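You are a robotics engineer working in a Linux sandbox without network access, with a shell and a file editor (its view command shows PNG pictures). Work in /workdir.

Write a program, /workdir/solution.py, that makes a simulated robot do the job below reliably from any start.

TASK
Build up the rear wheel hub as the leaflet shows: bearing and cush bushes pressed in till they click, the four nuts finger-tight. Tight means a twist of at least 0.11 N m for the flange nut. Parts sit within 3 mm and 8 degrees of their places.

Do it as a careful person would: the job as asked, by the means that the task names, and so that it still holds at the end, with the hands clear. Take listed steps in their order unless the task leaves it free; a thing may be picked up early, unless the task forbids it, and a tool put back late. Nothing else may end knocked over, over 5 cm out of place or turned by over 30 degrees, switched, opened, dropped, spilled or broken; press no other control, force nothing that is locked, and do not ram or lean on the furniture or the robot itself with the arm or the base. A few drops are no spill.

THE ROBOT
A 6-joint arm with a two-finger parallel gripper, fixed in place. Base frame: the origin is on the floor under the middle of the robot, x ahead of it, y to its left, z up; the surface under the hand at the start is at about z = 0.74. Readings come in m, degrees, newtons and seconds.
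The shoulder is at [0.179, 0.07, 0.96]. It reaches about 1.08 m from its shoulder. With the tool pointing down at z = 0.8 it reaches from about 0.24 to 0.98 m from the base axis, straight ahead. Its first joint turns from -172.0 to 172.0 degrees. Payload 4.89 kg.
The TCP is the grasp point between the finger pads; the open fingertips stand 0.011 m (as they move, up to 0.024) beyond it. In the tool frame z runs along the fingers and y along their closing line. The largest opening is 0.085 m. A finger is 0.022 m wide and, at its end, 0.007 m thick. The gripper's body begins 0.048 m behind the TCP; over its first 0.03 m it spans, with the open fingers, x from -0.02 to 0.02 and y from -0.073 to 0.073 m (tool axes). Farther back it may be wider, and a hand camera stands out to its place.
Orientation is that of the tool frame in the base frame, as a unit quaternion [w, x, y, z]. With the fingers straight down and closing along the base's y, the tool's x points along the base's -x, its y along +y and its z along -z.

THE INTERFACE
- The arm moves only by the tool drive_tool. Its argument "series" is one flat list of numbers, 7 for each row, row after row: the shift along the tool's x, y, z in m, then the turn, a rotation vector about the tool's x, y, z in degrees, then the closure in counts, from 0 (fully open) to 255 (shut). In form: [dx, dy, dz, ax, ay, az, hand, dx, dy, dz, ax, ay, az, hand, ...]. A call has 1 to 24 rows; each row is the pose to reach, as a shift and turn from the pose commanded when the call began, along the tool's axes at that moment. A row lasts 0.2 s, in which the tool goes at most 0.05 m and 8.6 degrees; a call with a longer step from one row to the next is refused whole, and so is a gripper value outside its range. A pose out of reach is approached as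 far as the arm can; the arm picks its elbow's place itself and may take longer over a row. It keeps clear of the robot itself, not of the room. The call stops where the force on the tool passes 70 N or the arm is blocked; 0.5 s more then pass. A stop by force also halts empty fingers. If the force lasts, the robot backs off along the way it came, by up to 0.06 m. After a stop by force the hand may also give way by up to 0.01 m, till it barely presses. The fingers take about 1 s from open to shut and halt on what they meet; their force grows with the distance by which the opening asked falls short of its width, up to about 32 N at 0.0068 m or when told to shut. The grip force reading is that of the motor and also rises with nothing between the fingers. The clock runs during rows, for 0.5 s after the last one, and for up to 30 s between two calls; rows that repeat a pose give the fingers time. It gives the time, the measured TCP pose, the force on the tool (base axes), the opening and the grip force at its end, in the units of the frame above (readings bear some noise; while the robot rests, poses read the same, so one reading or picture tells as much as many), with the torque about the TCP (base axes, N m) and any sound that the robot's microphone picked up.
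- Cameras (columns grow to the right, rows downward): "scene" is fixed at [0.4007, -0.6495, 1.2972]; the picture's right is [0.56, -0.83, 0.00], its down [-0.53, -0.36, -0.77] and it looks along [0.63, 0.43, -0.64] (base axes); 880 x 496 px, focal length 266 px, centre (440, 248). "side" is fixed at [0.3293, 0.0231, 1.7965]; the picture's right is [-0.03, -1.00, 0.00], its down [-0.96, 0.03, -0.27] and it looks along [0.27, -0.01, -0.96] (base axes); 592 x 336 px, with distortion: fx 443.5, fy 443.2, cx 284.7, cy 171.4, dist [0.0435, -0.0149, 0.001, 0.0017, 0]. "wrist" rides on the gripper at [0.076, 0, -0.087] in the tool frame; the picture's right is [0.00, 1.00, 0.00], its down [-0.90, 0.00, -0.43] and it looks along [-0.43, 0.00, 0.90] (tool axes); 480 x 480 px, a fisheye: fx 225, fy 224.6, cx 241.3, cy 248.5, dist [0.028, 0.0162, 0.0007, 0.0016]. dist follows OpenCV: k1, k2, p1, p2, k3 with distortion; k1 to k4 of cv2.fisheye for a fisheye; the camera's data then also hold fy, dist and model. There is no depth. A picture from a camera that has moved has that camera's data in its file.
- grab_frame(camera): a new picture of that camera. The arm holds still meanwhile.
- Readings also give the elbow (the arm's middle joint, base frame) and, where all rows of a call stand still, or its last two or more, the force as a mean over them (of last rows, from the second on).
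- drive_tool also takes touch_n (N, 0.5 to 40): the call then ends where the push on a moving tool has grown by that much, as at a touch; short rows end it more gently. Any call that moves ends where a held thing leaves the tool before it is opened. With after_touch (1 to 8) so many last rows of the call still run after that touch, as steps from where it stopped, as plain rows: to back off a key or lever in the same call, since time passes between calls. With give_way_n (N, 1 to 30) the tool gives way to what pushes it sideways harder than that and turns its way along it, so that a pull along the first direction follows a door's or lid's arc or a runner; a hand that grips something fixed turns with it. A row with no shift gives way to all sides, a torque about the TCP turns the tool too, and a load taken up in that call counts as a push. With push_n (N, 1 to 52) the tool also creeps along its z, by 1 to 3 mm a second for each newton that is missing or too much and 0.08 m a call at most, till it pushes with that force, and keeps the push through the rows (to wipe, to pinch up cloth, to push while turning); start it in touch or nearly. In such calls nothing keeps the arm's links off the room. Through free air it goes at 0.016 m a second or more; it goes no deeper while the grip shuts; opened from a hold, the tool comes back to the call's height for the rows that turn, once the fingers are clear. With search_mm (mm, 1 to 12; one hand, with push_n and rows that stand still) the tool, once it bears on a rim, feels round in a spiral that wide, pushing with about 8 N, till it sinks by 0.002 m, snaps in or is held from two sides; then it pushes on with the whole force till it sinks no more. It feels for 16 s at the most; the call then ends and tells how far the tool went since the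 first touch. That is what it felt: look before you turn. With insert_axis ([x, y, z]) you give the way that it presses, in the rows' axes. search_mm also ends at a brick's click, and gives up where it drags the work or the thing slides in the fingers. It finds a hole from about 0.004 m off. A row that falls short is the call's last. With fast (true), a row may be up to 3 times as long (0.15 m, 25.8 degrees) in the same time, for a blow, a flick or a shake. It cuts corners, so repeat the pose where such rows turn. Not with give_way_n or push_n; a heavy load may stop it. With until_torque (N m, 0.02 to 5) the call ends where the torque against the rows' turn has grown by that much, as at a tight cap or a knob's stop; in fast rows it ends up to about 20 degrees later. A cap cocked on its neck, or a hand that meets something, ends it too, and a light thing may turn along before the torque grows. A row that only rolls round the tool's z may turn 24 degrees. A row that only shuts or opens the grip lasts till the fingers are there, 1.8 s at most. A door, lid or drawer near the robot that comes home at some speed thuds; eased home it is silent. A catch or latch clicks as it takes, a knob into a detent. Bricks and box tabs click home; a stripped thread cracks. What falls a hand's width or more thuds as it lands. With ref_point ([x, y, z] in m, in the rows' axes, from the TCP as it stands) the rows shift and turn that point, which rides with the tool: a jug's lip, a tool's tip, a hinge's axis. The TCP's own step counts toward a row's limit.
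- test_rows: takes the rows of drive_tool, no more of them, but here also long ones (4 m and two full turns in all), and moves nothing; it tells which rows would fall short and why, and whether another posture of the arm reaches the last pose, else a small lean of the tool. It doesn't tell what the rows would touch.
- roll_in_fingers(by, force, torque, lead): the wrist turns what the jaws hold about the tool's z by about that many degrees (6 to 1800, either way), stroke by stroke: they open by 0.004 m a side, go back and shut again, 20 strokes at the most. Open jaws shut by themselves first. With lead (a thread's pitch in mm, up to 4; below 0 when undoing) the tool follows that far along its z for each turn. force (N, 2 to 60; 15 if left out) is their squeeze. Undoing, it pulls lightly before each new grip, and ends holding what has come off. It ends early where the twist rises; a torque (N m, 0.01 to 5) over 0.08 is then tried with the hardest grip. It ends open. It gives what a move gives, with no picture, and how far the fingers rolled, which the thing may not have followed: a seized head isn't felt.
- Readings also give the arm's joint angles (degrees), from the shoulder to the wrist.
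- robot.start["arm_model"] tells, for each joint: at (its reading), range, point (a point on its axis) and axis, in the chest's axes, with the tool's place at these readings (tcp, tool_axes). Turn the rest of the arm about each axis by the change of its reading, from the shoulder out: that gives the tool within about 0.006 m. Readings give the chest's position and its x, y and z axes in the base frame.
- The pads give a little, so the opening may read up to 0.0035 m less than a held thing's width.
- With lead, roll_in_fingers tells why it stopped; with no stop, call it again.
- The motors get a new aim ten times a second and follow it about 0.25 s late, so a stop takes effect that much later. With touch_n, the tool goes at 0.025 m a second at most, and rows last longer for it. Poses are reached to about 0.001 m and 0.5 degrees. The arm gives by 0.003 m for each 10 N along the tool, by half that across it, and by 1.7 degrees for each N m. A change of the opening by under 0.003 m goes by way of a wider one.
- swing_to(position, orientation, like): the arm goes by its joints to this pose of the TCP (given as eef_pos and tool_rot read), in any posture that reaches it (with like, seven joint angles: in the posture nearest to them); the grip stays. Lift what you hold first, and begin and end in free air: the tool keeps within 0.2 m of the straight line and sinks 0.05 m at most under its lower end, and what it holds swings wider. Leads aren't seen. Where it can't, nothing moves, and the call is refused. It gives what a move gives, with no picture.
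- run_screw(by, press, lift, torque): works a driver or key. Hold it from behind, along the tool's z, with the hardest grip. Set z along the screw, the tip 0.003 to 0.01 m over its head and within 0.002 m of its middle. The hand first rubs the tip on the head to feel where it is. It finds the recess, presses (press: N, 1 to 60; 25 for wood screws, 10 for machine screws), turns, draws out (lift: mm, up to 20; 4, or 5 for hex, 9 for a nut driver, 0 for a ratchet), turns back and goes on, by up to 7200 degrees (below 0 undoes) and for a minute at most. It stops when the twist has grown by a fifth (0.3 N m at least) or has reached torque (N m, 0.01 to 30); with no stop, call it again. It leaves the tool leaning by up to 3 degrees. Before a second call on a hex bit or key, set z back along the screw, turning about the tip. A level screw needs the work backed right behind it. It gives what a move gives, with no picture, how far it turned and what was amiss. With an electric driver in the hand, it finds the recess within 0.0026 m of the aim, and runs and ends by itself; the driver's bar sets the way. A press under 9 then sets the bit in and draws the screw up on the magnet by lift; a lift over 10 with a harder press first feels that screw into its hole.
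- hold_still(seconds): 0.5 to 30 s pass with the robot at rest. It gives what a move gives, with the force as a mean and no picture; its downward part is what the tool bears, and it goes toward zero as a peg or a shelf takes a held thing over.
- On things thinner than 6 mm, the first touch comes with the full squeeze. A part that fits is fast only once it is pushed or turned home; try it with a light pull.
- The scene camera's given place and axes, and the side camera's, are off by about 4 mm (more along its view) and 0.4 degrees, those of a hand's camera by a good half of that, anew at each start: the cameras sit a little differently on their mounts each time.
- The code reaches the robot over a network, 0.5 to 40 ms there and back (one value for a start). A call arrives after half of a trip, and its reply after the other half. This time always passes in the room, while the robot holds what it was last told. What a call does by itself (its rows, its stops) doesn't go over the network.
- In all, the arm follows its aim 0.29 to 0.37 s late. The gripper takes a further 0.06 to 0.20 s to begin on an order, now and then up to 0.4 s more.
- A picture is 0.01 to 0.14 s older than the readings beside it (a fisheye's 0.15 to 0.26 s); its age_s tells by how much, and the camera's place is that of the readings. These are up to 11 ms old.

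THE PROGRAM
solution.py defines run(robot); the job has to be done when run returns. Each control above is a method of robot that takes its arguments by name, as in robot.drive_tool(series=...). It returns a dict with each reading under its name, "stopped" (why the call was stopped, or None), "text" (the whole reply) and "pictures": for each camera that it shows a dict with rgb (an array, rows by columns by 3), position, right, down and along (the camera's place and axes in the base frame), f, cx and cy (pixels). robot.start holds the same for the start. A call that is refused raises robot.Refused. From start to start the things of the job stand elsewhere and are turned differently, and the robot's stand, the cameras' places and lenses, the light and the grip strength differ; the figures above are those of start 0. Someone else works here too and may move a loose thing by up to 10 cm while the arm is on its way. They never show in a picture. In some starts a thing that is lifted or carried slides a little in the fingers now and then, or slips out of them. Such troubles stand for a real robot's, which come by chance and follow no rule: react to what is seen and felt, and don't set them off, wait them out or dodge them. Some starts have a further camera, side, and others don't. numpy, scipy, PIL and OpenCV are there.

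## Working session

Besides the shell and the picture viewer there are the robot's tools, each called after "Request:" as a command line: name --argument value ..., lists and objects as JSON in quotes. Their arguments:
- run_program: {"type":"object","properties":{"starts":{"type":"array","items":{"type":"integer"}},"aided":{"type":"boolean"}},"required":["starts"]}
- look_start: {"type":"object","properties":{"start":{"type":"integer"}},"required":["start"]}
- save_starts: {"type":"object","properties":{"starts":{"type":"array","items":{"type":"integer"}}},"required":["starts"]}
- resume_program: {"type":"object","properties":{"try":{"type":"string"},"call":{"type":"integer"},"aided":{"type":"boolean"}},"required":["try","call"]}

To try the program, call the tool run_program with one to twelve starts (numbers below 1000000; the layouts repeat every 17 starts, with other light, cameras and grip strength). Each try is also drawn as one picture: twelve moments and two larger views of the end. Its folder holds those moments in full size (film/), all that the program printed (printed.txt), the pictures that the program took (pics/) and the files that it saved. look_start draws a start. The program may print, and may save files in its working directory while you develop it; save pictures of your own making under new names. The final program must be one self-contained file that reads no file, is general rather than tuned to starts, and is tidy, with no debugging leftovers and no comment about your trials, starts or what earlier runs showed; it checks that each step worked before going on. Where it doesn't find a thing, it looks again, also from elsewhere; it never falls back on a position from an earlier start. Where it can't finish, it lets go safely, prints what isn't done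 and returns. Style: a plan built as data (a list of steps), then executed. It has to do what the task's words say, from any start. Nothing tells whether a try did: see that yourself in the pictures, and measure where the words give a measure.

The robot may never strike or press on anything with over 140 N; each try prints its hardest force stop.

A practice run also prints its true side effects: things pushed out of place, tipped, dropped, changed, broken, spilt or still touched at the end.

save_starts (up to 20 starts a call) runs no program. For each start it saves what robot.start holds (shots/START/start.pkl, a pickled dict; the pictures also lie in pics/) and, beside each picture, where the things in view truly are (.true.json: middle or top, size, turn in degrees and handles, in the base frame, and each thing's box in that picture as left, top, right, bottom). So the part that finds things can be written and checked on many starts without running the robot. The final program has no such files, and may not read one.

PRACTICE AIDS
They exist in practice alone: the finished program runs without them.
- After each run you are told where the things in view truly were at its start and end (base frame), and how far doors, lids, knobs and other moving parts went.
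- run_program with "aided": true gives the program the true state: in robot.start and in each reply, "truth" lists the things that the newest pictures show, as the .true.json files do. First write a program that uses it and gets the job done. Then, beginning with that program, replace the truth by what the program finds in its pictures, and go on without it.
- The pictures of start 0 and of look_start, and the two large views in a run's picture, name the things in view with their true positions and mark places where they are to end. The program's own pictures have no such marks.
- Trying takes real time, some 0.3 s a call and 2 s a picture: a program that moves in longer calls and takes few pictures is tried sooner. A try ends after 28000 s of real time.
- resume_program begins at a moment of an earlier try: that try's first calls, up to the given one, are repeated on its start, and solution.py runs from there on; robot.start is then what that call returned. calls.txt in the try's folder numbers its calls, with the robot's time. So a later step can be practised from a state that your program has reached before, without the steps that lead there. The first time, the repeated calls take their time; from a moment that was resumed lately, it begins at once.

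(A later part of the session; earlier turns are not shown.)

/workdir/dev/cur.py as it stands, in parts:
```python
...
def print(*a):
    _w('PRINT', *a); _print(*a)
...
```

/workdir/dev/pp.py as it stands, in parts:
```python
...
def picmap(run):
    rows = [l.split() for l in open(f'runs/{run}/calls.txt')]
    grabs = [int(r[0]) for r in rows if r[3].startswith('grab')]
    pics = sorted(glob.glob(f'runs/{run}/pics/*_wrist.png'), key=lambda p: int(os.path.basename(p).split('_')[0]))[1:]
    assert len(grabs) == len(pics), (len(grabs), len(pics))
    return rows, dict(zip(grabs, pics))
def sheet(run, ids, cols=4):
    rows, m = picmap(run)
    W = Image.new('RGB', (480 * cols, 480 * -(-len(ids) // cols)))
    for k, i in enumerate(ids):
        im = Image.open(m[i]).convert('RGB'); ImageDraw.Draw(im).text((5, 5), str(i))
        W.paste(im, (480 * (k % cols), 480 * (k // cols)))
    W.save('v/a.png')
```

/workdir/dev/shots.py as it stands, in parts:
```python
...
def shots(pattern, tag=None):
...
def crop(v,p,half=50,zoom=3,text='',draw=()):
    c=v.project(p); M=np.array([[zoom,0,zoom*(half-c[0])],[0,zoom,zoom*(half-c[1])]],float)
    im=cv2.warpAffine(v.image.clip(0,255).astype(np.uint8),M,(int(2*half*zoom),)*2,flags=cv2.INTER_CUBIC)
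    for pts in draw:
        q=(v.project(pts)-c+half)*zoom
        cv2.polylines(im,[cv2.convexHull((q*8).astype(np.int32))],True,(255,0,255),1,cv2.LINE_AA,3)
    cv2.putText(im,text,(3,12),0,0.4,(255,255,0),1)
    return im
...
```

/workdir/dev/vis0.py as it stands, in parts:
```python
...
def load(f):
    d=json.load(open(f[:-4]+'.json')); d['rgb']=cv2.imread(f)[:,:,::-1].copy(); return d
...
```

Request:
run_program --starts '[192,193,194,195,196,197,198,199,200,201,202,203]'

```text
start 192: the program ran to its end; ended at 1164 s after 654 calls; force stops 0; side effects: none; picture: runs/067_start192/film.png
truly, at the start (base frame, m): distance tube middle [0.523, -0.625, 0.762], turned -41.0 degrees; sprocket carrier middle [0.363, -0.562, 0.761], turned -38.0 degrees; bright drive sprocket middle [0.723, -0.327, 0.757], turned -132.0 degrees; axle collar middle [0.189, -0.639, 0.75], turned -82.0 degrees; wheel bearing middle [0.376, -0.708, 0.746], turned 55.0 degrees; cush bush middle [0.41, -0.379, 0.752], turned -94.0 degrees; cush bush middle [0.581, -0.283, 0.752], turned 121.0 degrees; cush bush middle [0.324, -0.295, 0.752], turned 110.0 degrees; cush bush middle [0.284, -0.637, 0.752], turned -81.0 degrees; flange nut middle [0.698, -0.492, 0.746], turned 126.0 degrees; flange nut middle [0.461, -0.315, 0.746], turned 37.0 degrees; flange nut middle [0.453, -0.504, 0.746], turned 46.0 degrees; flange nut middle [0.449, -0.417, 0.746], turned -40.0 degrees; sprocket board middle [0.723, -0.327, 0.747], turned -132.0 degrees
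truly, at the end (base frame, m): distance tube middle [0.559, -0.445, 0.793], turned -102.0 degrees; sprocket carrier middle [0.559, -0.446, 0.833], turned -46.0 degrees; bright drive sprocket middle [0.559, -0.446, 0.841], turned 134.0 degrees; axle collar middle [0.559, -0.446, 0.852], turned -146.0 degrees; wheel bearing middle [0.559, -0.445, 0.822], turned -12.0 degrees; cush bush middle [0.585, -0.472, 0.818], turned -159.0 degrees; cush bush middle [0.532, -0.419, 0.818], turned 61.0 degrees; cush bush middle [0.585, -0.419, 0.818], turned 47.0 degrees; cush bush middle [0.532, -0.472, 0.818], turned -146.0 degrees; flange nut middle [0.558, -0.489, 0.85], turned 129.0 degrees; flange nut middle [0.559, -0.403, 0.85], turned -29.0 degrees; flange nut middle [0.516, -0.445, 0.85], turned -31.0 degrees; flange nut middle [0.602, -0.446, 0.85], turned -134.0 degrees; sprocket board middle [0.723, -0.327, 0.747], turned -132.0 degrees; hub leaflet middle [0.768, -0.641, 0.873], turned -135.0 degrees

start 193: the program ran to its end; ended at 1139 s after 603 calls; force stops 0; side effects: none; picture: runs/067_start193/film.png
truly, at the start (base frame, m): distance tube middle [0.43, -0.427, 0.762], turned 36.0 degrees; sprocket carrier middle [0.362, -0.779, 0.761], turned -141.0 degrees; bright drive sprocket middle [0.544, -0.345, 0.757], turned -140.0 degrees; axle collar middle [0.566, -0.61, 0.75], turned -116.0 degrees; wheel bearing middle [0.231, -0.597, 0.746], turned 56.0 degrees; cush bush middle [0.465, -0.741, 0.752], turned -173.0 degrees; cush bush middle [0.099, -0.557, 0.752], turned -157.0 degrees; cush bush middle [0.247, -0.43, 0.752], turned 98.0 degrees; cush bush middle [0.337, -0.633, 0.752], turned 172.0 degrees; flange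 nut middle [0.741, -0.361, 0.746], turned -142.0 degrees; flange nut middle [0.58, -0.482, 0.746], turned -129.0 degrees; flange nut middle [0.555, -0.654, 0.746], turned 48.0 degrees; flange nut middle [0.341, -0.408, 0.746], turned 137.0 degrees; red-ringed bright gear middle [0.011, -0.852, 0.748], turned -135.0 degrees
truly, at the end (base frame, m): distance tube middle [0.452, -0.552, 0.793], turned 110.0 degrees; sprocket carrier middle [0.453, -0.552, 0.833], turned -135.0 degrees; bright drive sprocket middle [0.453, -0.551, 0.841], turned -135.0 degrees; axle collar middle [0.452, -0.552, 0.852], turned -2.0 degrees; wheel bearing middle [0.453, -0.552, 0.822], turned -12.0 degrees; cush bush middle [0.479, -0.525, 0.818], turned 121.0 degrees; cush bush middle [0.426, -0.578, 0.818], turned 138.0 degrees; cush bush middle [0.479, -0.578, 0.818], turned 37.0 degrees; cush bush middle [0.426, -0.525, 0.818], turned 105.0 degrees; flange nut middle [0.452, -0.595, 0.85], turned 149.0 degrees; flange nut middle [0.453, -0.509, 0.85], turned -164.0 degrees; flange nut middle [0.496, -0.552, 0.85], turned -4.0 degrees; flange nut middle [0.41, -0.551, 0.85], turned 62.0 degrees; sprocket board middle [0.544, -0.345, 0.747], turned -140.0 degrees; hub leaflet middle [0.719, -0.676, 0.873], turned -134.0 degrees

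start 194: the program ran to its end; ended at 1128 s after 621 calls; force stops 0; side effects: none; picture: runs/067_start194/film.png
truly, at the start (base frame, m): distance tube middle [0.365, -0.484, 0.762], turned 122.0 degrees; sprocket carrier middle [0.368, -0.754, 0.761], turned -144.0 degrees; bright drive sprocket middle [0.562, -0.356, 0.757], turned -126.0 degrees; axle collar middle [0.518, -0.666, 0.75], turned -165.0 degrees; wheel bearing middle [0.564, -0.59, 0.746], turned -36.0 degrees; cush bush middle [0.409, -0.414, 0.752], turned -28.0 degrees; cush bush middle [0.249, -0.842, 0.752], turned -161.0 degrees; cush bush middle [0.241, -0.777, 0.752], turned -122.0 degrees; cush bush middle [0.195, -0.85, 0.752], turned -114.0 degrees; flange nut middle [0.791, -0.347, 0.746], turned 40.0 degrees; flange nut middle [0.683, -0.51, 0.746], turned 46.0 degrees; flange nut middle [0.691, -0.28, 0.746], turned -52.0 degrees; flange nut middle [0.724, -0.335, 0.746], turned 14.0 degrees; sprocket board middle [0.562, -0.356, 0.747], turned -126.0 degrees
truly, at the end (base frame, m): distance tube middle [0.452, -0.551, 0.793], turned -88.0 degrees; sprocket carrier middle [0.453, -0.552, 0.833], turned -135.0 degrees; bright drive sprocket middle [0.453, -0.552, 0.841], turned -135.0 degrees; axle collar middle [0.453, -0.552, 0.852], turned -149.0 degrees; wheel bearing middle [0.453, -0.552, 0.822], turned -30.0 degrees; cush bush middle [0.479, -0.578, 0.818], turned -92.0 degrees; cush bush middle [0.426, -0.525, 0.818], turned 136.0 degrees; cush bush middle [0.479, -0.525, 0.818], turned -179.0 degrees; cush bush middle [0.426, -0.578, 0.818], turned 179.0 degrees; flange nut middle [0.453, -0.595, 0.85], turned 31.0 degrees; flange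 nut middle [0.496, -0.552, 0.85], turned 44.0 degrees; flange nut middle [0.453, -0.509, 0.85], turned -90.0 degrees; flange nut middle [0.41, -0.552, 0.85], turned -59.0 degrees; sprocket board middle [0.562, -0.356, 0.747], turned -126.0 degrees; hub leaflet middle [0.707, -0.7, 0.873], turned -137.0 degrees
flange nut 1: the axle collar is not where it was seen

start 195: the program ran to its end; ended at 1305 s after 715 calls; force stops 0; side effects: none; picture: runs/067_start195/film.png
truly, at the start (base frame, m): distance tube middle [0.574, -0.674, 0.762], turned 161.0 degrees; sprocket carrier middle [0.428, -0.77, 0.761], turned -134.0 degrees; bright drive sprocket middle [0.638, -0.397, 0.757], turned -128.0 degrees; axle collar middle [0.408, -0.597, 0.75], turned -29.0 degrees; wheel bearing middle [0.395, -0.661, 0.746], turned 54.0 degrees; cush bush middle [0.23, -0.67, 0.752], turned -70.0 degrees; cush bush middle [0.296, -0.66, 0.752], turned -142.0 degrees; cush bush middle [0.302, -0.801, 0.752], turned 12.0 degrees; cush bush middle [0.313, -0.542, 0.752], turned -14.0 degrees; flange nut middle [0.757, -0.481, 0.746], turned 103.0 degrees; flange nut middle [0.495, -0.657, 0.746], turned -175.0 degrees; flange nut middle [0.663, -0.588, 0.746], turned 31.0 degrees; flange nut middle [0.771, -0.321, 0.746], turned -32.0 degrees; indicator bulb middle [0.785, -0.042, 0.762], turned -135.0 degrees; stop lamp bulb middle [0.824, -0.004, 0.765], turned -135.0 degrees; bulb holder middle [0.824, -0.004, 0.748], turned -135.0 degrees
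truly, at the end (base frame, m): distance tube middle [0.523, -0.552, 0.793], turned 82.0 degrees; sprocket carrier middle [0.523, -0.551, 0.833], turned -136.0 degrees; bright drive sprocket middle [0.524, -0.551, 0.841], turned 134.0 degrees; axle collar middle [0.523, -0.552, 0.852], turned 177.0 degrees; wheel bearing middle [0.523, -0.552, 0.822], turned 61.0 degrees; cush bush middle [0.497, -0.525, 0.818], turned -136.0 degrees; cush bush middle [0.549, -0.525, 0.818], turned 147.0 degrees; cush bush middle [0.497, -0.578, 0.818], turned -61.0 degrees; cush bush middle [0.549, -0.578, 0.818], turned 64.0 degrees; flange nut middle [0.523, -0.508, 0.85], turned 49.0 degrees; flange nut middle [0.566, -0.552, 0.85], turned 4.0 degrees; flange nut middle [0.48, -0.551, 0.85], turned 35.0 degrees; flange nut middle [0.523, -0.594, 0.85], turned -116.0 degrees; sprocket board middle [0.638, -0.397, 0.747], turned -128.0 degrees; hub leaflet middle [0.703, -0.753, 0.873], turned -131.0 degrees
cush bush 1: the cush bush is not where it was seen
sprocket: the sprocket has slipped out of the fingers
axle collar: the axle collar has slipped out of the fingers

start 196: the program ran to its end; ended at 1250 s after 660 calls; force stops 0; side effects: none; picture: runs/067_start196/film.png
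truly, at the start (base frame, m): distance tube middle [0.479, -0.356, 0.762], turned -106.0 degrees; sprocket carrier middle [0.736, -0.247, 0.761], turned -93.0 degrees; bright drive sprocket middle [0.545, 0.137, 0.757], turned -93.0 degrees; axle collar middle [0.808, -0.155, 0.75], turned -175.0 degrees; wheel bearing middle [0.503, -0.014, 0.746], turned 63.0 degrees; cush bush middle [0.589, -0.486, 0.752], turned 138.0 degrees; cush bush middle [0.642, -0.241, 0.752], turned 47.0 degrees; cush bush middle [0.678, -0.394, 0.752], turned -19.0 degrees; cush bush middle [0.815, -0.397, 0.752], turned -71.0 degrees; flange nut middle [0.716, 0.055, 0.746], turned -90.0 degrees; flange nut middle [0.807, -0.065, 0.746], turned 110.0 degrees; flange nut middle [0.7, 0.137, 0.746], turned -87.0 degrees; flange nut middle [0.5, -0.207, 0.746], turned 51.0 degrees; blue-ringed bright gear middle [0.65, -0.515, 0.748], turned -90.0 degrees; red-ringed bright gear middle [0.56, -0.595, 0.748], turned -90.0 degrees; blue-ringed dark gear middle [0.65, -0.595, 0.748], turned -90.0 degrees
truly, at the end (base frame, m): distance tube middle [0.66, -0.07, 0.793], turned -150.0 degrees; sprocket carrier middle [0.66, -0.07, 0.833], turned -91.0 degrees; bright drive sprocket middle [0.66, -0.07, 0.841], turned -91.0 degrees; axle collar middle [0.66, -0.07, 0.852], turned 180.0 degrees; wheel bearing middle [0.66, -0.07, 0.822], turned 1.0 degrees; cush bush middle [0.66, -0.107, 0.818], turned 70.0 degrees; cush bush middle [0.697, -0.07, 0.818], turned 43.0 degrees; cush bush middle [0.66, -0.033, 0.818], turned -79.0 degrees; cush bush middle [0.623, -0.07, 0.818], turned -132.0 degrees; flange nut middle [0.629, -0.101, 0.85], turned -42.0 degrees; flange nut middle [0.691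, -0.04, 0.85], turned 17.0 degrees; flange nut middle [0.69, -0.101, 0.85], turned -167.0 degrees; flange nut middle [0.63, -0.04, 0.85], turned -70.0 degrees; sprocket board middle [0.545, 0.137, 0.747], turned -93.0 degrees; hub leaflet middle [0.934, -0.083, 0.873], turned -90.0 degrees

start 197: the program ran to its end; ended at 1381 s after 722 calls; force stops 0; side effects: none; picture: runs/067_start197/film.png
truly, at the start (base frame, m): distance tube middle [0.519, -0.534, 0.762], turned 45.0 degrees; sprocket carrier middle [0.358, -0.861, 0.761], turned -120.0 degrees; bright drive sprocket middle [0.662, -0.496, 0.757], turned -135.0 degrees; axle collar middle [0.108, -0.867, 0.75], turned -174.0 degrees; wheel bearing middle [0.241, -0.736, 0.746], turned 20.0 degrees; cush bush middle [0.469, -0.787, 0.752], turned -83.0 degrees; cush bush middle [0.253, -0.65, 0.752], turned 136.0 degrees; cush bush middle [0.4, -0.503, 0.752], turned -43.0 degrees; cush bush middle [0.335, -0.701, 0.752], turned -165.0 degrees; flange nut middle [0.596, -0.668, 0.746], turned -128.0 degrees; flange nut middle [0.57, -0.713, 0.746], turned 29.0 degrees; flange nut middle [0.745, -0.585, 0.746], turned -107.0 degrees; flange nut middle [0.802, -0.655, 0.746], turned 100.0 degrees; sprocket board middle [0.662, -0.496, 0.747], turned -135.0 degrees
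truly, at the end (base frame, m): distance tube middle [0.453, -0.622, 0.793], turned -30.0 degrees; sprocket carrier middle [0.453, -0.622, 0.833], turned -136.0 degrees; bright drive sprocket middle [0.452, -0.622, 0.841], turned -45.0 degrees; axle collar middle [0.452, -0.622, 0.852], turned 123.0 degrees; wheel bearing middle [0.453, -0.622, 0.822], turned -54.0 degrees; cush bush middle [0.479, -0.596, 0.818], turned -148.0 degrees; cush bush middle [0.426, -0.648, 0.818], turned 75.0 degrees; cush bush middle [0.479, -0.648, 0.818], turned -41.0 degrees; cush bush middle [0.426, -0.596, 0.818], turned 133.0 degrees; flange nut middle [0.41, -0.622, 0.85], turned -127.0 degrees; flange nut middle [0.496, -0.623, 0.85], turned 47.0 degrees; flange nut middle [0.452, -0.665, 0.85], turned -117.0 degrees; flange nut middle [0.453, -0.579, 0.85], turned -29.0 degrees; sprocket board middle [0.664, -0.497, 0.747], turned -135.0 degrees; hub leaflet middle [0.633, -0.843, 0.873], turned -136.0 degrees
sprocket: a move was cut short: stopped in row 10: the held thing left the tool; the commanded pose is now the measured one
While freeing the hand: the sprocket has slipped out of the fingers
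sprocket: the fallen sprocket could not be lifted
sprocket: the hand cannot get at the sprocket

start 198: the program ran to its end; ended at 1567 s after 857 calls; force stops 0; side effects: none; picture: runs/067_start198/film.png
truly, at the start (base frame, m): distance tube middle [0.746, 0.387, 0.762], turned -170.0 degrees; sprocket carrier middle [0.939, 0.215, 0.761], turned -50.0 degrees; bright drive sprocket middle [0.517, 0.397, 0.757], turned -34.0 degrees; axle collar middle [0.777, 0.244, 0.75], turned -64.0 degrees; wheel bearing middle [1.089, 0.24, 0.746], turned -37.0 degrees; cush bush middle [0.688, 0.092, 0.752], turned 174.0 degrees; cush bush middle [0.811, 0.068, 0.752], turned -157.0 degrees; cush bush middle [0.799, 0.417, 0.752], turned 126.0 degrees; cush bush middle [0.796, 0.345, 0.752], turned -89.0 degrees; flange nut middle [0.417, 0.492, 0.746], turned -19.0 degrees; flange nut middle [0.699, 0.741, 0.746], turned 118.0 degrees; flange nut middle [0.587, 0.671, 0.746], turned 7.0 degrees; flange nut middle [0.573, 0.226, 0.746], turned -38.0 degrees
truly, at the end (base frame, m): distance tube middle [0.693, 0.312, 0.793], turned 164.0 degrees; sprocket carrier middle [0.693, 0.312, 0.833], turned -135.0 degrees; bright drive sprocket middle [0.692, 0.312, 0.841], turned -45.0 degrees; axle collar middle [0.692, 0.311, 0.852], turned -77.0 degrees; wheel bearing middle [0.693, 0.311, 0.822], turned 149.0 degrees; cush bush middle [0.667, 0.285, 0.818], turned 104.0 degrees; cush bush middle [0.719, 0.285, 0.818], turned 135.0 degrees; cush bush middle [0.719, 0.337, 0.818], turned 110.0 degrees; cush bush middle [0.667, 0.337, 0.818], turned -92.0 degrees; flange nut middle [0.65, 0.312, 0.85], turned -98.0 degrees; flange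 nut middle [0.693, 0.269, 0.85], turned 123.0 degrees; flange nut middle [0.736, 0.312, 0.85], turned -56.0 degrees; flange nut middle [0.693, 0.355, 0.85], turned -58.0 degrees; sprocket board middle [0.526, 0.393, 0.747], turned -34.0 degrees; hub leaflet middle [0.941, 0.464, 0.873], turned -46.0 degrees
bearing: a move was cut short: stopped in row 9: the held thing left the tool; the commanded pose is now the measured one
While freeing the hand: the bearing has slipped out of the fingers
bearing: it does not go in
sprocket: a move was cut short: stopped in row 9: the held thing left the tool; the commanded pose is now the measured one
While freeing the hand: the sprocket has slipped out of the fingers
flange nut 4: the flange nut has slid in the fingers

start 199: the program ran to its end; ended at 1200 s after 664 calls; force stops 0; side effects: none; picture: runs/067_start199/film.png
truly, at the start (base frame, m): distance tube middle [0.632, -0.072, 0.762], turned 117.0 degrees; sprocket carrier middle [0.847, -0.154, 0.761], turned 89.0 degrees; bright drive sprocket middle [0.701, 0.246, 0.757], turned -110.0 degrees; axle collar middle [0.938, 0.116, 0.75], turned -8.0 degrees; wheel bearing middle [0.912, -0.315, 0.746], turned 155.0 degrees; cush bush middle [0.842, -0.248, 0.752], turned 17.0 degrees; cush bush middle [0.758, -0.141, 0.752], turned -34.0 degrees; cush bush middle [0.73, -0.316, 0.752], turned 12.0 degrees; cush bush middle [0.762, -0.251, 0.752], turned 79.0 degrees; flange nut middle [0.948, 0.069, 0.746], turned -104.0 degrees; flange nut middle [0.94, 0.031, 0.746], turned 133.0 degrees; flange nut middle [0.872, 0.336, 0.746], turned 89.0 degrees; flange nut middle [0.65, 0.076, 0.746], turned 120.0 degrees; sprocket board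 middle [0.701, 0.246, 0.747], turned -110.0 degrees
truly, at the end (base frame, m): distance tube middle [0.81, 0.03, 0.793], turned 60.0 degrees; sprocket carrier middle [0.81, 0.03, 0.833], turned 90.0 degrees; bright drive sprocket middle [0.811, 0.03, 0.841], turned 179.0 degrees; axle collar middle [0.81, 0.03, 0.852], turned 21.0 degrees; wheel bearing middle [0.81, 0.03, 0.822], turned 90.0 degrees; cush bush middle [0.81, 0.067, 0.818], turned -48.0 degrees; cush bush middle [0.847, 0.03, 0.818], turned -30.0 degrees; cush bush middle [0.81, -0.007, 0.818], turned -44.0 degrees; cush bush middle [0.773, 0.03, 0.818], turned 16.0 degrees; flange nut middle [0.779, 0.0, 0.85], turned -104.0 degrees; flange nut middle [0.841, 0.06, 0.85], turned 18.0 degrees; flange nut middle [0.84, -0.001, 0.85], turned 104.0 degrees; flange nut middle [0.78, 0.061, 0.85], turned 173.0 degrees; sprocket board middle [0.701, 0.246, 0.747], turned -110.0 degrees; hub leaflet middle [1.087, -0.035, 0.873], turned -87.0 degrees
flange nut 3: a move was cut short: stopped in row 7: the held thing left the tool; the commanded pose is now the measured one
While freeing the hand: the flange nut has slipped out of the fingers

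start 200: the program ran to its end; ended at 1148 s after 615 calls; force stops 0; side effects: none; picture: runs/067_start200/film.png
truly, at the start (base frame, m): distance tube middle [0.622, -0.628, 0.762], turned 84.0 degrees; sprocket carrier middle [0.499, -0.703, 0.761], turned -106.0 degrees; bright drive sprocket middle [0.675, -0.343, 0.757], turned -135.0 degrees; axle collar middle [0.284, -0.663, 0.75], turned 164.0 degrees; wheel bearing middle [0.364, -0.448, 0.746], turned -80.0 degrees; cush bush middle [0.246, -0.72, 0.752], turned -76.0 degrees; cush bush middle [0.503, -0.858, 0.752], turned -30.0 degrees; cush bush middle [0.543, -0.38, 0.752], turned -50.0 degrees; cush bush middle [0.33, -0.497, 0.752], turned -138.0 degrees; flange nut middle [0.756, -0.433, 0.746], turned 67.0 degrees; flange nut middle [0.854, -0.312, 0.746], turned -132.0 degrees; flange nut middle [0.717, -0.462, 0.746], turned 146.0 degrees; flange nut middle [0.387, -0.541, 0.746], turned -145.0 degrees
truly, at the end (base frame, m): distance tube middle [0.559, -0.516, 0.793], turned 76.0 degrees; sprocket carrier middle [0.559, -0.516, 0.833], turned -136.0 degrees; bright drive sprocket middle [0.559, -0.516, 0.841], turned -136.0 degrees; axle collar middle [0.559, -0.516, 0.852], turned 101.0 degrees; wheel bearing middle [0.559, -0.516, 0.822], turned -143.0 degrees; cush bush middle [0.532, -0.542, 0.818], turned -142.0 degrees; cush bush middle [0.532, -0.49, 0.818], turned -41.0 degrees; cush bush middle [0.585, -0.542, 0.818], turned -49.0 degrees; cush bush middle [0.585, -0.49, 0.818], turned 158.0 degrees; flange nut middle [0.559, -0.473, 0.85], turned 50.0 degrees; flange nut middle [0.558, -0.559, 0.85], turned 151.0 degrees; flange nut middle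 [0.516, -0.516, 0.85], turned 133.0 degrees; flange nut middle [0.602, -0.517, 0.85], turned 136.0 degrees; sprocket board middle [0.675, -0.343, 0.747], turned -135.0 degrees; hub leaflet middle [0.757, -0.715, 0.873], turned -135.0 degrees

start 201: the program ran to its end; ended at 1128 s after 595 calls; force stops 0; side effects: none; picture: runs/067_start201/film.png
truly, at the start (base frame, m): distance tube middle [0.507, -0.694, 0.762], turned 144.0 degrees; sprocket carrier middle [0.357, -0.683, 0.761], turned -38.0 degrees; bright drive sprocket middle [0.623, -0.325, 0.757], turned -131.0 degrees; axle collar middle [0.162, -0.482, 0.75], turned 164.0 degrees; wheel bearing middle [0.708, -0.463, 0.746], turned -11.0 degrees; cush bush middle [0.191, -0.665, 0.752], turned 163.0 degrees; cush bush middle [0.462, -0.626, 0.752], turned -88.0 degrees; cush bush middle [0.312, -0.446, 0.752], turned 17.0 degrees; cush bush middle [0.245, -0.372, 0.752], turned -145.0 degrees; flange nut middle [0.744, -0.196, 0.746], turned 149.0 degrees; flange nut middle [0.826, -0.321, 0.746], turned -6.0 degrees; flange nut middle [0.397, -0.432, 0.746], turned 43.0 degrees; flange nut middle [0.365, -0.391, 0.746], turned -154.0 degrees; sprocket board middle [0.623, -0.325, 0.747], turned -131.0 degrees
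truly, at the end (base frame, m): distance tube middle [0.523, -0.481, 0.793], turned 79.0 degrees; sprocket carrier middle [0.523, -0.481, 0.833], turned -45.0 degrees; bright drive sprocket middle [0.524, -0.48, 0.841], turned -135.0 degrees; axle collar middle [0.523, -0.48, 0.852], turned 98.0 degrees; wheel bearing middle [0.523, -0.481, 0.822], turned -74.0 degrees; cush bush middle [0.497, -0.507, 0.818], turned 100.0 degrees; cush bush middle [0.497, -0.455, 0.818], turned -155.0 degrees; cush bush middle [0.549, -0.455, 0.818], turned -50.0 degrees; cush bush middle [0.549, -0.507, 0.818], turned 148.0 degrees; flange nut middle [0.523, -0.524, 0.85], turned 70.0 degrees; flange nut middle [0.523, -0.438, 0.85], turned -89.0 degrees; flange nut middle [0.48, -0.48, 0.85], turned -28.0 degrees; flange nut middle [0.566, -0.481, 0.85], turned 126.0 degrees; sprocket board middle [0.623, -0.325, 0.747], turned -131.0 degrees; hub leaflet middle [0.712, -0.692, 0.873], turned -134.0 degrees

start 202: the program ran to its end; ended at 1204 s after 639 calls; force stops 0; side effects: none; picture: runs/067_start202/film.png
truly, at the start (base frame, m): distance tube middle [0.491, -0.617, 0.762], turned -48.0 degrees; sprocket carrier middle [0.44, -0.765, 0.761], turned -39.0 degrees; bright drive sprocket middle [0.74, -0.382, 0.757], turned -135.0 degrees; axle collar middle [0.632, -0.637, 0.75], turned -174.0 degrees; wheel bearing middle [0.38, -0.379, 0.746], turned 77.0 degrees; cush bush middle [0.294, -0.594, 0.752], turned -156.0 degrees; cush bush middle [0.297, -0.707, 0.752], turned -172.0 degrees; cush bush middle [0.364, -0.491, 0.752], turned 39.0 degrees; cush bush middle [0.437, -0.59, 0.752], turned -168.0 degrees; flange nut middle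 [0.663, -0.593, 0.746], turned -130.0 degrees; flange nut middle [0.898, -0.323, 0.746], turned 93.0 degrees; flange nut middle [0.849, -0.483, 0.746], turned 144.0 degrees; flange nut middle [0.678, -0.484, 0.746], turned 136.0 degrees; indicator bulb middle [0.82, -0.007, 0.762], turned -135.0 degrees; stop lamp bulb middle [0.859, 0.032, 0.765], turned -135.0 degrees; indicator lens middle [0.902, -0.053, 0.765], turned -135.0 degrees
truly, at the end (base frame, m): distance tube middle [0.559, -0.516, 0.793], turned -103.0 degrees; sprocket carrier middle [0.559, -0.516, 0.833], turned -46.0 degrees; bright drive sprocket middle [0.558, -0.516, 0.841], turned -136.0 degrees; axle collar middle [0.559, -0.516, 0.852], turned 150.0 degrees; wheel bearing middle [0.559, -0.516, 0.822], turned 7.0 degrees; cush bush middle [0.532, -0.49, 0.818], turned 137.0 degrees; cush bush middle [0.532, -0.542, 0.818], turned 130.0 degrees; cush bush middle [0.585, -0.542, 0.818], turned -30.0 degrees; cush bush middle [0.585, -0.49, 0.818], turned 124.0 degrees; flange nut middle [0.516, -0.516, 0.85], turned 153.0 degrees; flange nut middle [0.558, -0.559, 0.85], turned 30.0 degrees; flange nut middle [0.559, -0.473, 0.85], turned 153.0 degrees; flange nut middle [0.602, -0.517, 0.85], turned 148.0 degrees; sprocket board middle [0.74, -0.382, 0.747], turned -135.0 degrees; hub leaflet middle [0.739, -0.727, 0.873], turned -135.0 degrees

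start 203: the program ran to its end; ended at 1211 s after 657 calls; force stops 0; side effects: none; picture: runs/067_start203/film.png
truly, at the start (base frame, m): distance tube middle [0.63, 0.297, 0.762], turned -113.0 degrees; sprocket carrier middle [0.799, 0.335, 0.761], turned 161.0 degrees; bright drive sprocket middle [0.249, 0.52, 0.757], turned -18.0 degrees; axle collar middle [0.559, 0.271, 0.75], turned 174.0 degrees; wheel bearing middle [0.578, 0.346, 0.746], turned 106.0 degrees; cush bush middle [0.664, 0.128, 0.752], turned -107.0 degrees; cush bush middle [0.661, 0.424, 0.752], turned -53.0 degrees; cush bush middle [0.476, 0.237, 0.752], turned -18.0 degrees; cush bush middle [0.662, 0.364, 0.752], turned 145.0 degrees; flange nut middle [0.353, 0.392, 0.746], turned 101.0 degrees; flange nut middle [0.483, 0.633, 0.746], turned -75.0 degrees; flange nut middle [0.63, 0.46, 0.746], turned 37.0 degrees; flange nut middle [0.542, 0.541, 0.746], turned -132.0 degrees; red-ringed bright gear middle [0.781, 0.011, 0.748], turned -45.0 degrees
truly, at the end (base frame, m): distance tube middle [0.481, 0.453, 0.793], turned 165.0 degrees; sprocket carrier middle [0.481, 0.453, 0.833], turned -136.0 degrees; bright drive sprocket middle [0.48, 0.453, 0.841], turned -46.0 degrees; axle collar middle [0.481, 0.453, 0.852], turned 108.0 degrees; wheel bearing middle [0.481, 0.453, 0.822], turned 45.0 degrees; cush bush middle [0.507, 0.426, 0.818], turned -170.0 degrees; cush bush middle [0.507, 0.479, 0.818], turned -113.0 degrees; cush bush middle [0.455, 0.479, 0.818], turned -83.0 degrees; cush bush middle [0.455, 0.426, 0.818], turned 77.0 degrees; flange nut middle [0.48, 0.41, 0.85], turned 59.0 degrees; flange nut middle [0.524, 0.452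, 0.85], turned -97.0 degrees; flange nut middle [0.438, 0.453, 0.85], turned 14.0 degrees; flange nut middle [0.481, 0.496, 0.85], turned 121.0 degrees; sprocket board middle [0.249, 0.52, 0.747], turned -18.0 degrees; hub leaflet middle [0.632, 0.69, 0.873], turned -40.0 degrees
sprocket carrier: a move was cut short: stopped in row 2: the held thing left the tool; the commanded pose is now the measured one
While freeing the hand: the sprocket carrier has slipped out of the fingers
```

```bash
cd /workdir && python3 - <<'E'
from PIL import Image, ImageDraw
W=Image.new('RGB',(1280,960))
for i,n in enumerate(range(192,204)):
    im=Image.open(f'runs/067_start{n}/film.png').convert('RGB')
    c=im.crop((880,750,1040,910)).resize((320,320),Image.LANCZOS)
    ImageDraw.Draw(c).text((4,4),str(n),fill='white')
    W.paste(c,(i%4*320,i//4*320))
W.save('v/ends067.png')
E
ls runs/067_start197/film runs/067_start197/pics | head -40; cat dev/pp.py
```

```text
runs/067_start197/film:
00_0s.png
01_45s.png
02_99s.png
03_154s.png
04_221s.png
05_306s.png
06_478s.png
07_678s.png
08_839s.png
09_982s.png
10_1216s.png
11_1381s.png

runs/067_start197/pics:
000_scene.json
000_scene.png
000_side.json
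000_side.png
000_wrist.json
000_wrist.png
004_wrist.json
004_wrist.png
007_wrist.json
007_wrist.png
009_wrist.json
009_wrist.png
011_wrist.json
011_wrist.png
015_wrist.json
015_wrist.png
020_wrist.json
020_wrist.png
022_wrist.json
022_wrist.png
025_wrist.json
025_wrist.png
027_wrist.json
027_wrist.png
029_wrist.json
import glob, os
from PIL import Image, ImageDraw
def picmap(run):
    rows = [l.split() for l in open(f'runs/{run}/calls.txt')]
    grabs = [int(r[0]) for r in rows if r[3].startswith('grab')]
    pics = sorted(glob.glob(f'runs/{run}/pics/*_wrist.png'), key=lambda p: int(os.path.basename(p).split('_')[0]))[1:]
    assert len(grabs) == len(pics), (len(grabs), len(pics))
    return rows, dict(zip(grabs, pics))
def sheet(run, ids, cols=4):
    rows, m = picmap(run)
    W = Image.new('RGB', (480 * cols, 480 * -(-len(ids) // cols)))
        im = Image.open(m[i]).convert('RGB'); ImageDraw.Draw(im).text((5, 5), str(i))
        W.paste(im, (480 * (k % cols), 480 * (k // cols)))
    W.save('v/a.png')
```

View /workdir/v/ends067.png

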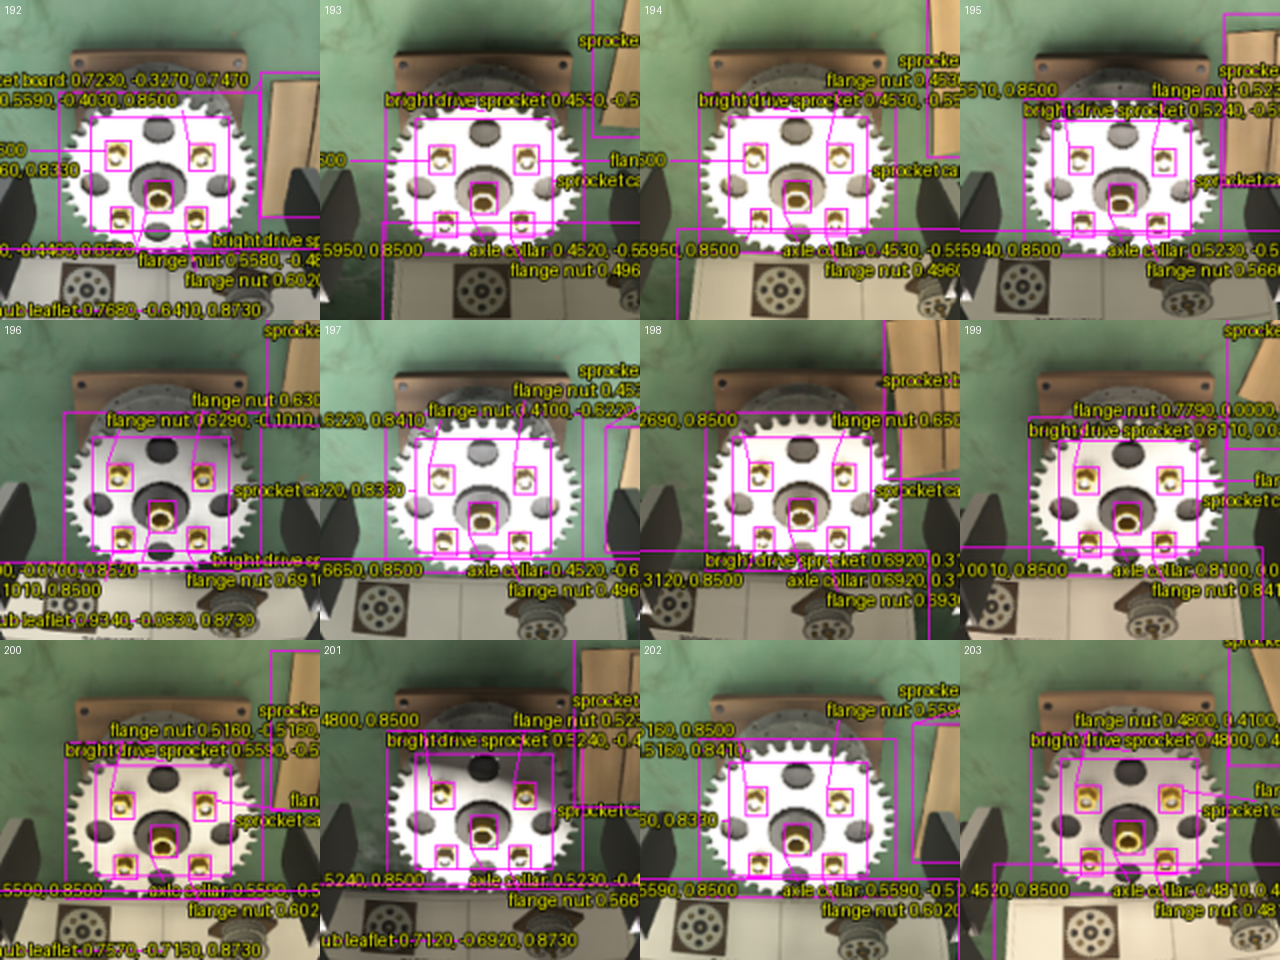

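View /workdir/runs/067_start197/film.png

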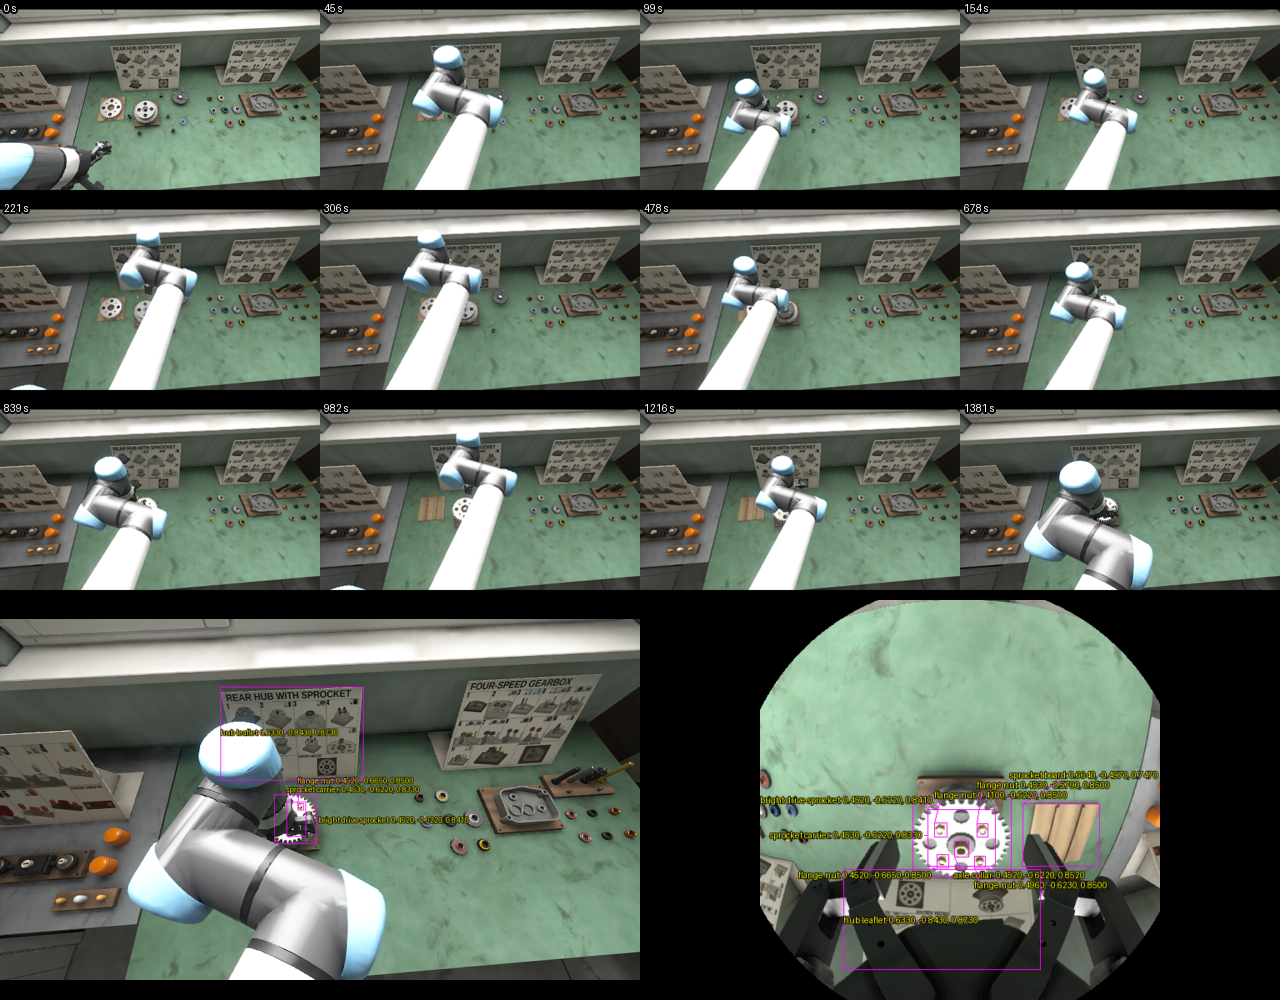

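```bash
cd /workdir && cmp solution.py dev/final_b.py && cmp solution.py runs/067_start192/solution.py && echo same; for d in runs/067_*; do echo "== $d"; cat $d/printed.txt | cut -c1-150; done; head -3 runs/067_start197/calls.txt; ls runs/067_start197; python3 - <<'E'
import pickle
d=pickle.load(open('/workdir/runs/066_start191/shots.pkl','rb')); print(type(d), len(d))
E
```

```text
same
== runs/067_start192
== runs/067_start193
== runs/067_start194
flange nut 1: the axle collar is not where it was seen
== runs/067_start195
cush bush 1: the cush bush is not where it was seen
sprocket: the sprocket has slipped out of the fingers
axle collar: the axle collar has slipped out of the fingers
== runs/067_start196
== runs/067_start197
sprocket: a move was cut short: stopped in row 10: the held thing left the tool; the commanded pose is now the measured one
While freeing the hand: the sprocket has slipped out of the fingers
sprocket: the fallen sprocket could not be lifted
sprocket: the hand cannot get at the sprocket
== runs/067_start198
bearing: a move was cut short: stopped in row 9: the held thing left the tool; the commanded pose is now the measured one
While freeing the hand: the bearing has slipped out of the fingers
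bearing: it does not go in
sprocket: a move was cut short: stopped in row 9: the held thing left the tool; the commanded pose is now the measured one
While freeing the hand: the sprocket has slipped out of the fingers
flange nut 4: the flange nut has slid in the fingers
== runs/067_start199
flange nut 3: a move was cut short: stopped in row 7: the held thing left the tool; the commanded pose is now the measured one
While freeing the hand: the flange nut has slipped out of the fingers
== runs/067_start200
== runs/067_start201
== runs/067_start202
== runs/067_start203
sprocket carrier: a move was cut short: stopped in row 2: the held thing left the tool; the commanded pose is now the measured one
While freeing the hand: the sprocket carrier has slipped out of the fingers
1 1.3 s drive_tool
2 2.9 s swing_to
3 4.0 s drive_tool
calls.txt
film
film.png
pics
printed.txt
solution.py
<class 'dict'> 15
```

```bash
cd /workdir && python3 - <<'E'
import sys; sys.path[:0]=['dev']
from pp import *
rows,m=picmap('067_start197')
print(' '.join(f"{r[0]}:{r[1]}:{r[3][:2]}" for r in rows if 440<float(r[1])<800))
E
```

```text
263:443.1:dr 264:443.1:gr 265:446.2:dr 266:446.2:gr 267:448.7:dr 268:448.7:gr 269:451.8:dr 270:451.8:gr 271:454.9:dr 272:454.9:gr 273:457.3:dr 274:457.4:gr 275:461.4:dr 276:461.4:gr 277:478.1:dr 278:479.3:dr 279:480.1:sw 280:485.4:dr 281:486.5:dr 282:488.3:dr 283:490.6:dr 284:491.6:dr 285:494.5:dr 286:494.5:gr 287:497.4:dr 288:497.4:gr 289:500.2:dr 290:500.3:gr 291:503.1:dr 292:503.2:gr 293:506.6:dr 294:506.6:gr 295:509.7:dr 296:509.7:gr 297:512.2:dr 298:512.2:gr 299:515.3:dr 300:515.3:gr 301:518.3:dr 302:518.4:gr 303:520.8:dr 304:520.8:gr 305:524.9:dr 306:524.9:gr 307:544.5:dr 308:544.5:gr 309:548.1:dr 310:549.1:dr 311:552.6:dr 312:552.6:gr 313:555.4:dr 314:555.5:gr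 315:558.3:dr 316:558.3:gr 317:561.2:dr 318:561.2:gr 319:564.7:dr 320:564.7:gr 321:567.8:dr 322:567.8:gr 323:570.2:dr 324:570.3:gr 325:573.3:dr 326:573.3:gr 327:576.4:dr 328:576.4:gr 329:578.9:dr 330:578.9:gr 331:583.0:dr 332:583.0:gr 333:599.5:dr 334:600.8:dr 335:601.6:sw 336:606.8:dr 337:607.8:dr 338:609.6:dr 339:613.3:dr 340:618.4:dr 341:623.9:dr 342:625.2:dr 343:626.2:dr 344:629.5:dr 345:629.5:gr 346:632.5:dr 347:632.6:gr 348:635.0:dr 349:635.0:gr 350:638.1:dr 351:638.1:gr 352:641.2:dr 353:641.2:gr 354:643.7:dr 355:643.7:gr 356:647.8:dr 357:647.8:gr 358:666.6:dr 359:666.6:gr 360:668.5:dr 361:669.4:sw 362:671.2:dr 363:673.2:dr 364:674.5:dr 365:677.7:dr 366:677.7:gr 367:678.6:sw 368:680.9:dr 369:682.1:dr 370:683.2:dr 371:684.2:dr 372:685.1:dr 373:689.7:dr 374:690.8:dr 375:692.0:dr 376:692.9:dr 377:697.4:dr 378:698.4:dr 379:701.9:dr 380:701.9:gr 381:704.7:dr 382:704.8:gr 383:707.6:dr 384:707.6:gr 385:710.5:dr 386:710.5:gr 387:715.1:dr 388:715.1:gr 389:719.8:dr 390:719.8:gr 391:721.3:dr 392:722.1:sw 393:723.8:dr 394:725.2:dr 395:726.3:dr 396:729.5:dr 397:729.5:gr 398:730.4:sw 399:733.0:dr 400:734.0:dr 401:735.9:dr 402:736.7:sw 403:738.0:dr 404:743.2:dr 405:744.4:dr 406:747.7:dr 407:748.5:sw 408:749.8:dr 409:755.0:dr 410:756.2:dr 411:759.5:dr 412:760.3:sw 413:762.2:dr 414:767.4:dr 415:768.5:dr 416:771.7:dr 417:772.5:sw 418:773.6:dr 419:778.8:dr 420:779.9:dr 421:783.2:dr 422:784.1:sw 423:786.0:dr 424:791.2:dr 425:792.5:dr 426:795.7:dr 427:796.5:sw 428:798.4:dr
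```

```bash
cd /workdir && python3 - <<'E'
import sys; sys.path[:0]=['dev']
from pp import *
rows,m=picmap('067_start197')
print([k for k in m if 240<k<265])
sheet('067_start197',[256,258,260,286,288,308,312,314,359],3)
E
```

```text
[241, 243, 245, 256, 258, 260, 262, 264]
```

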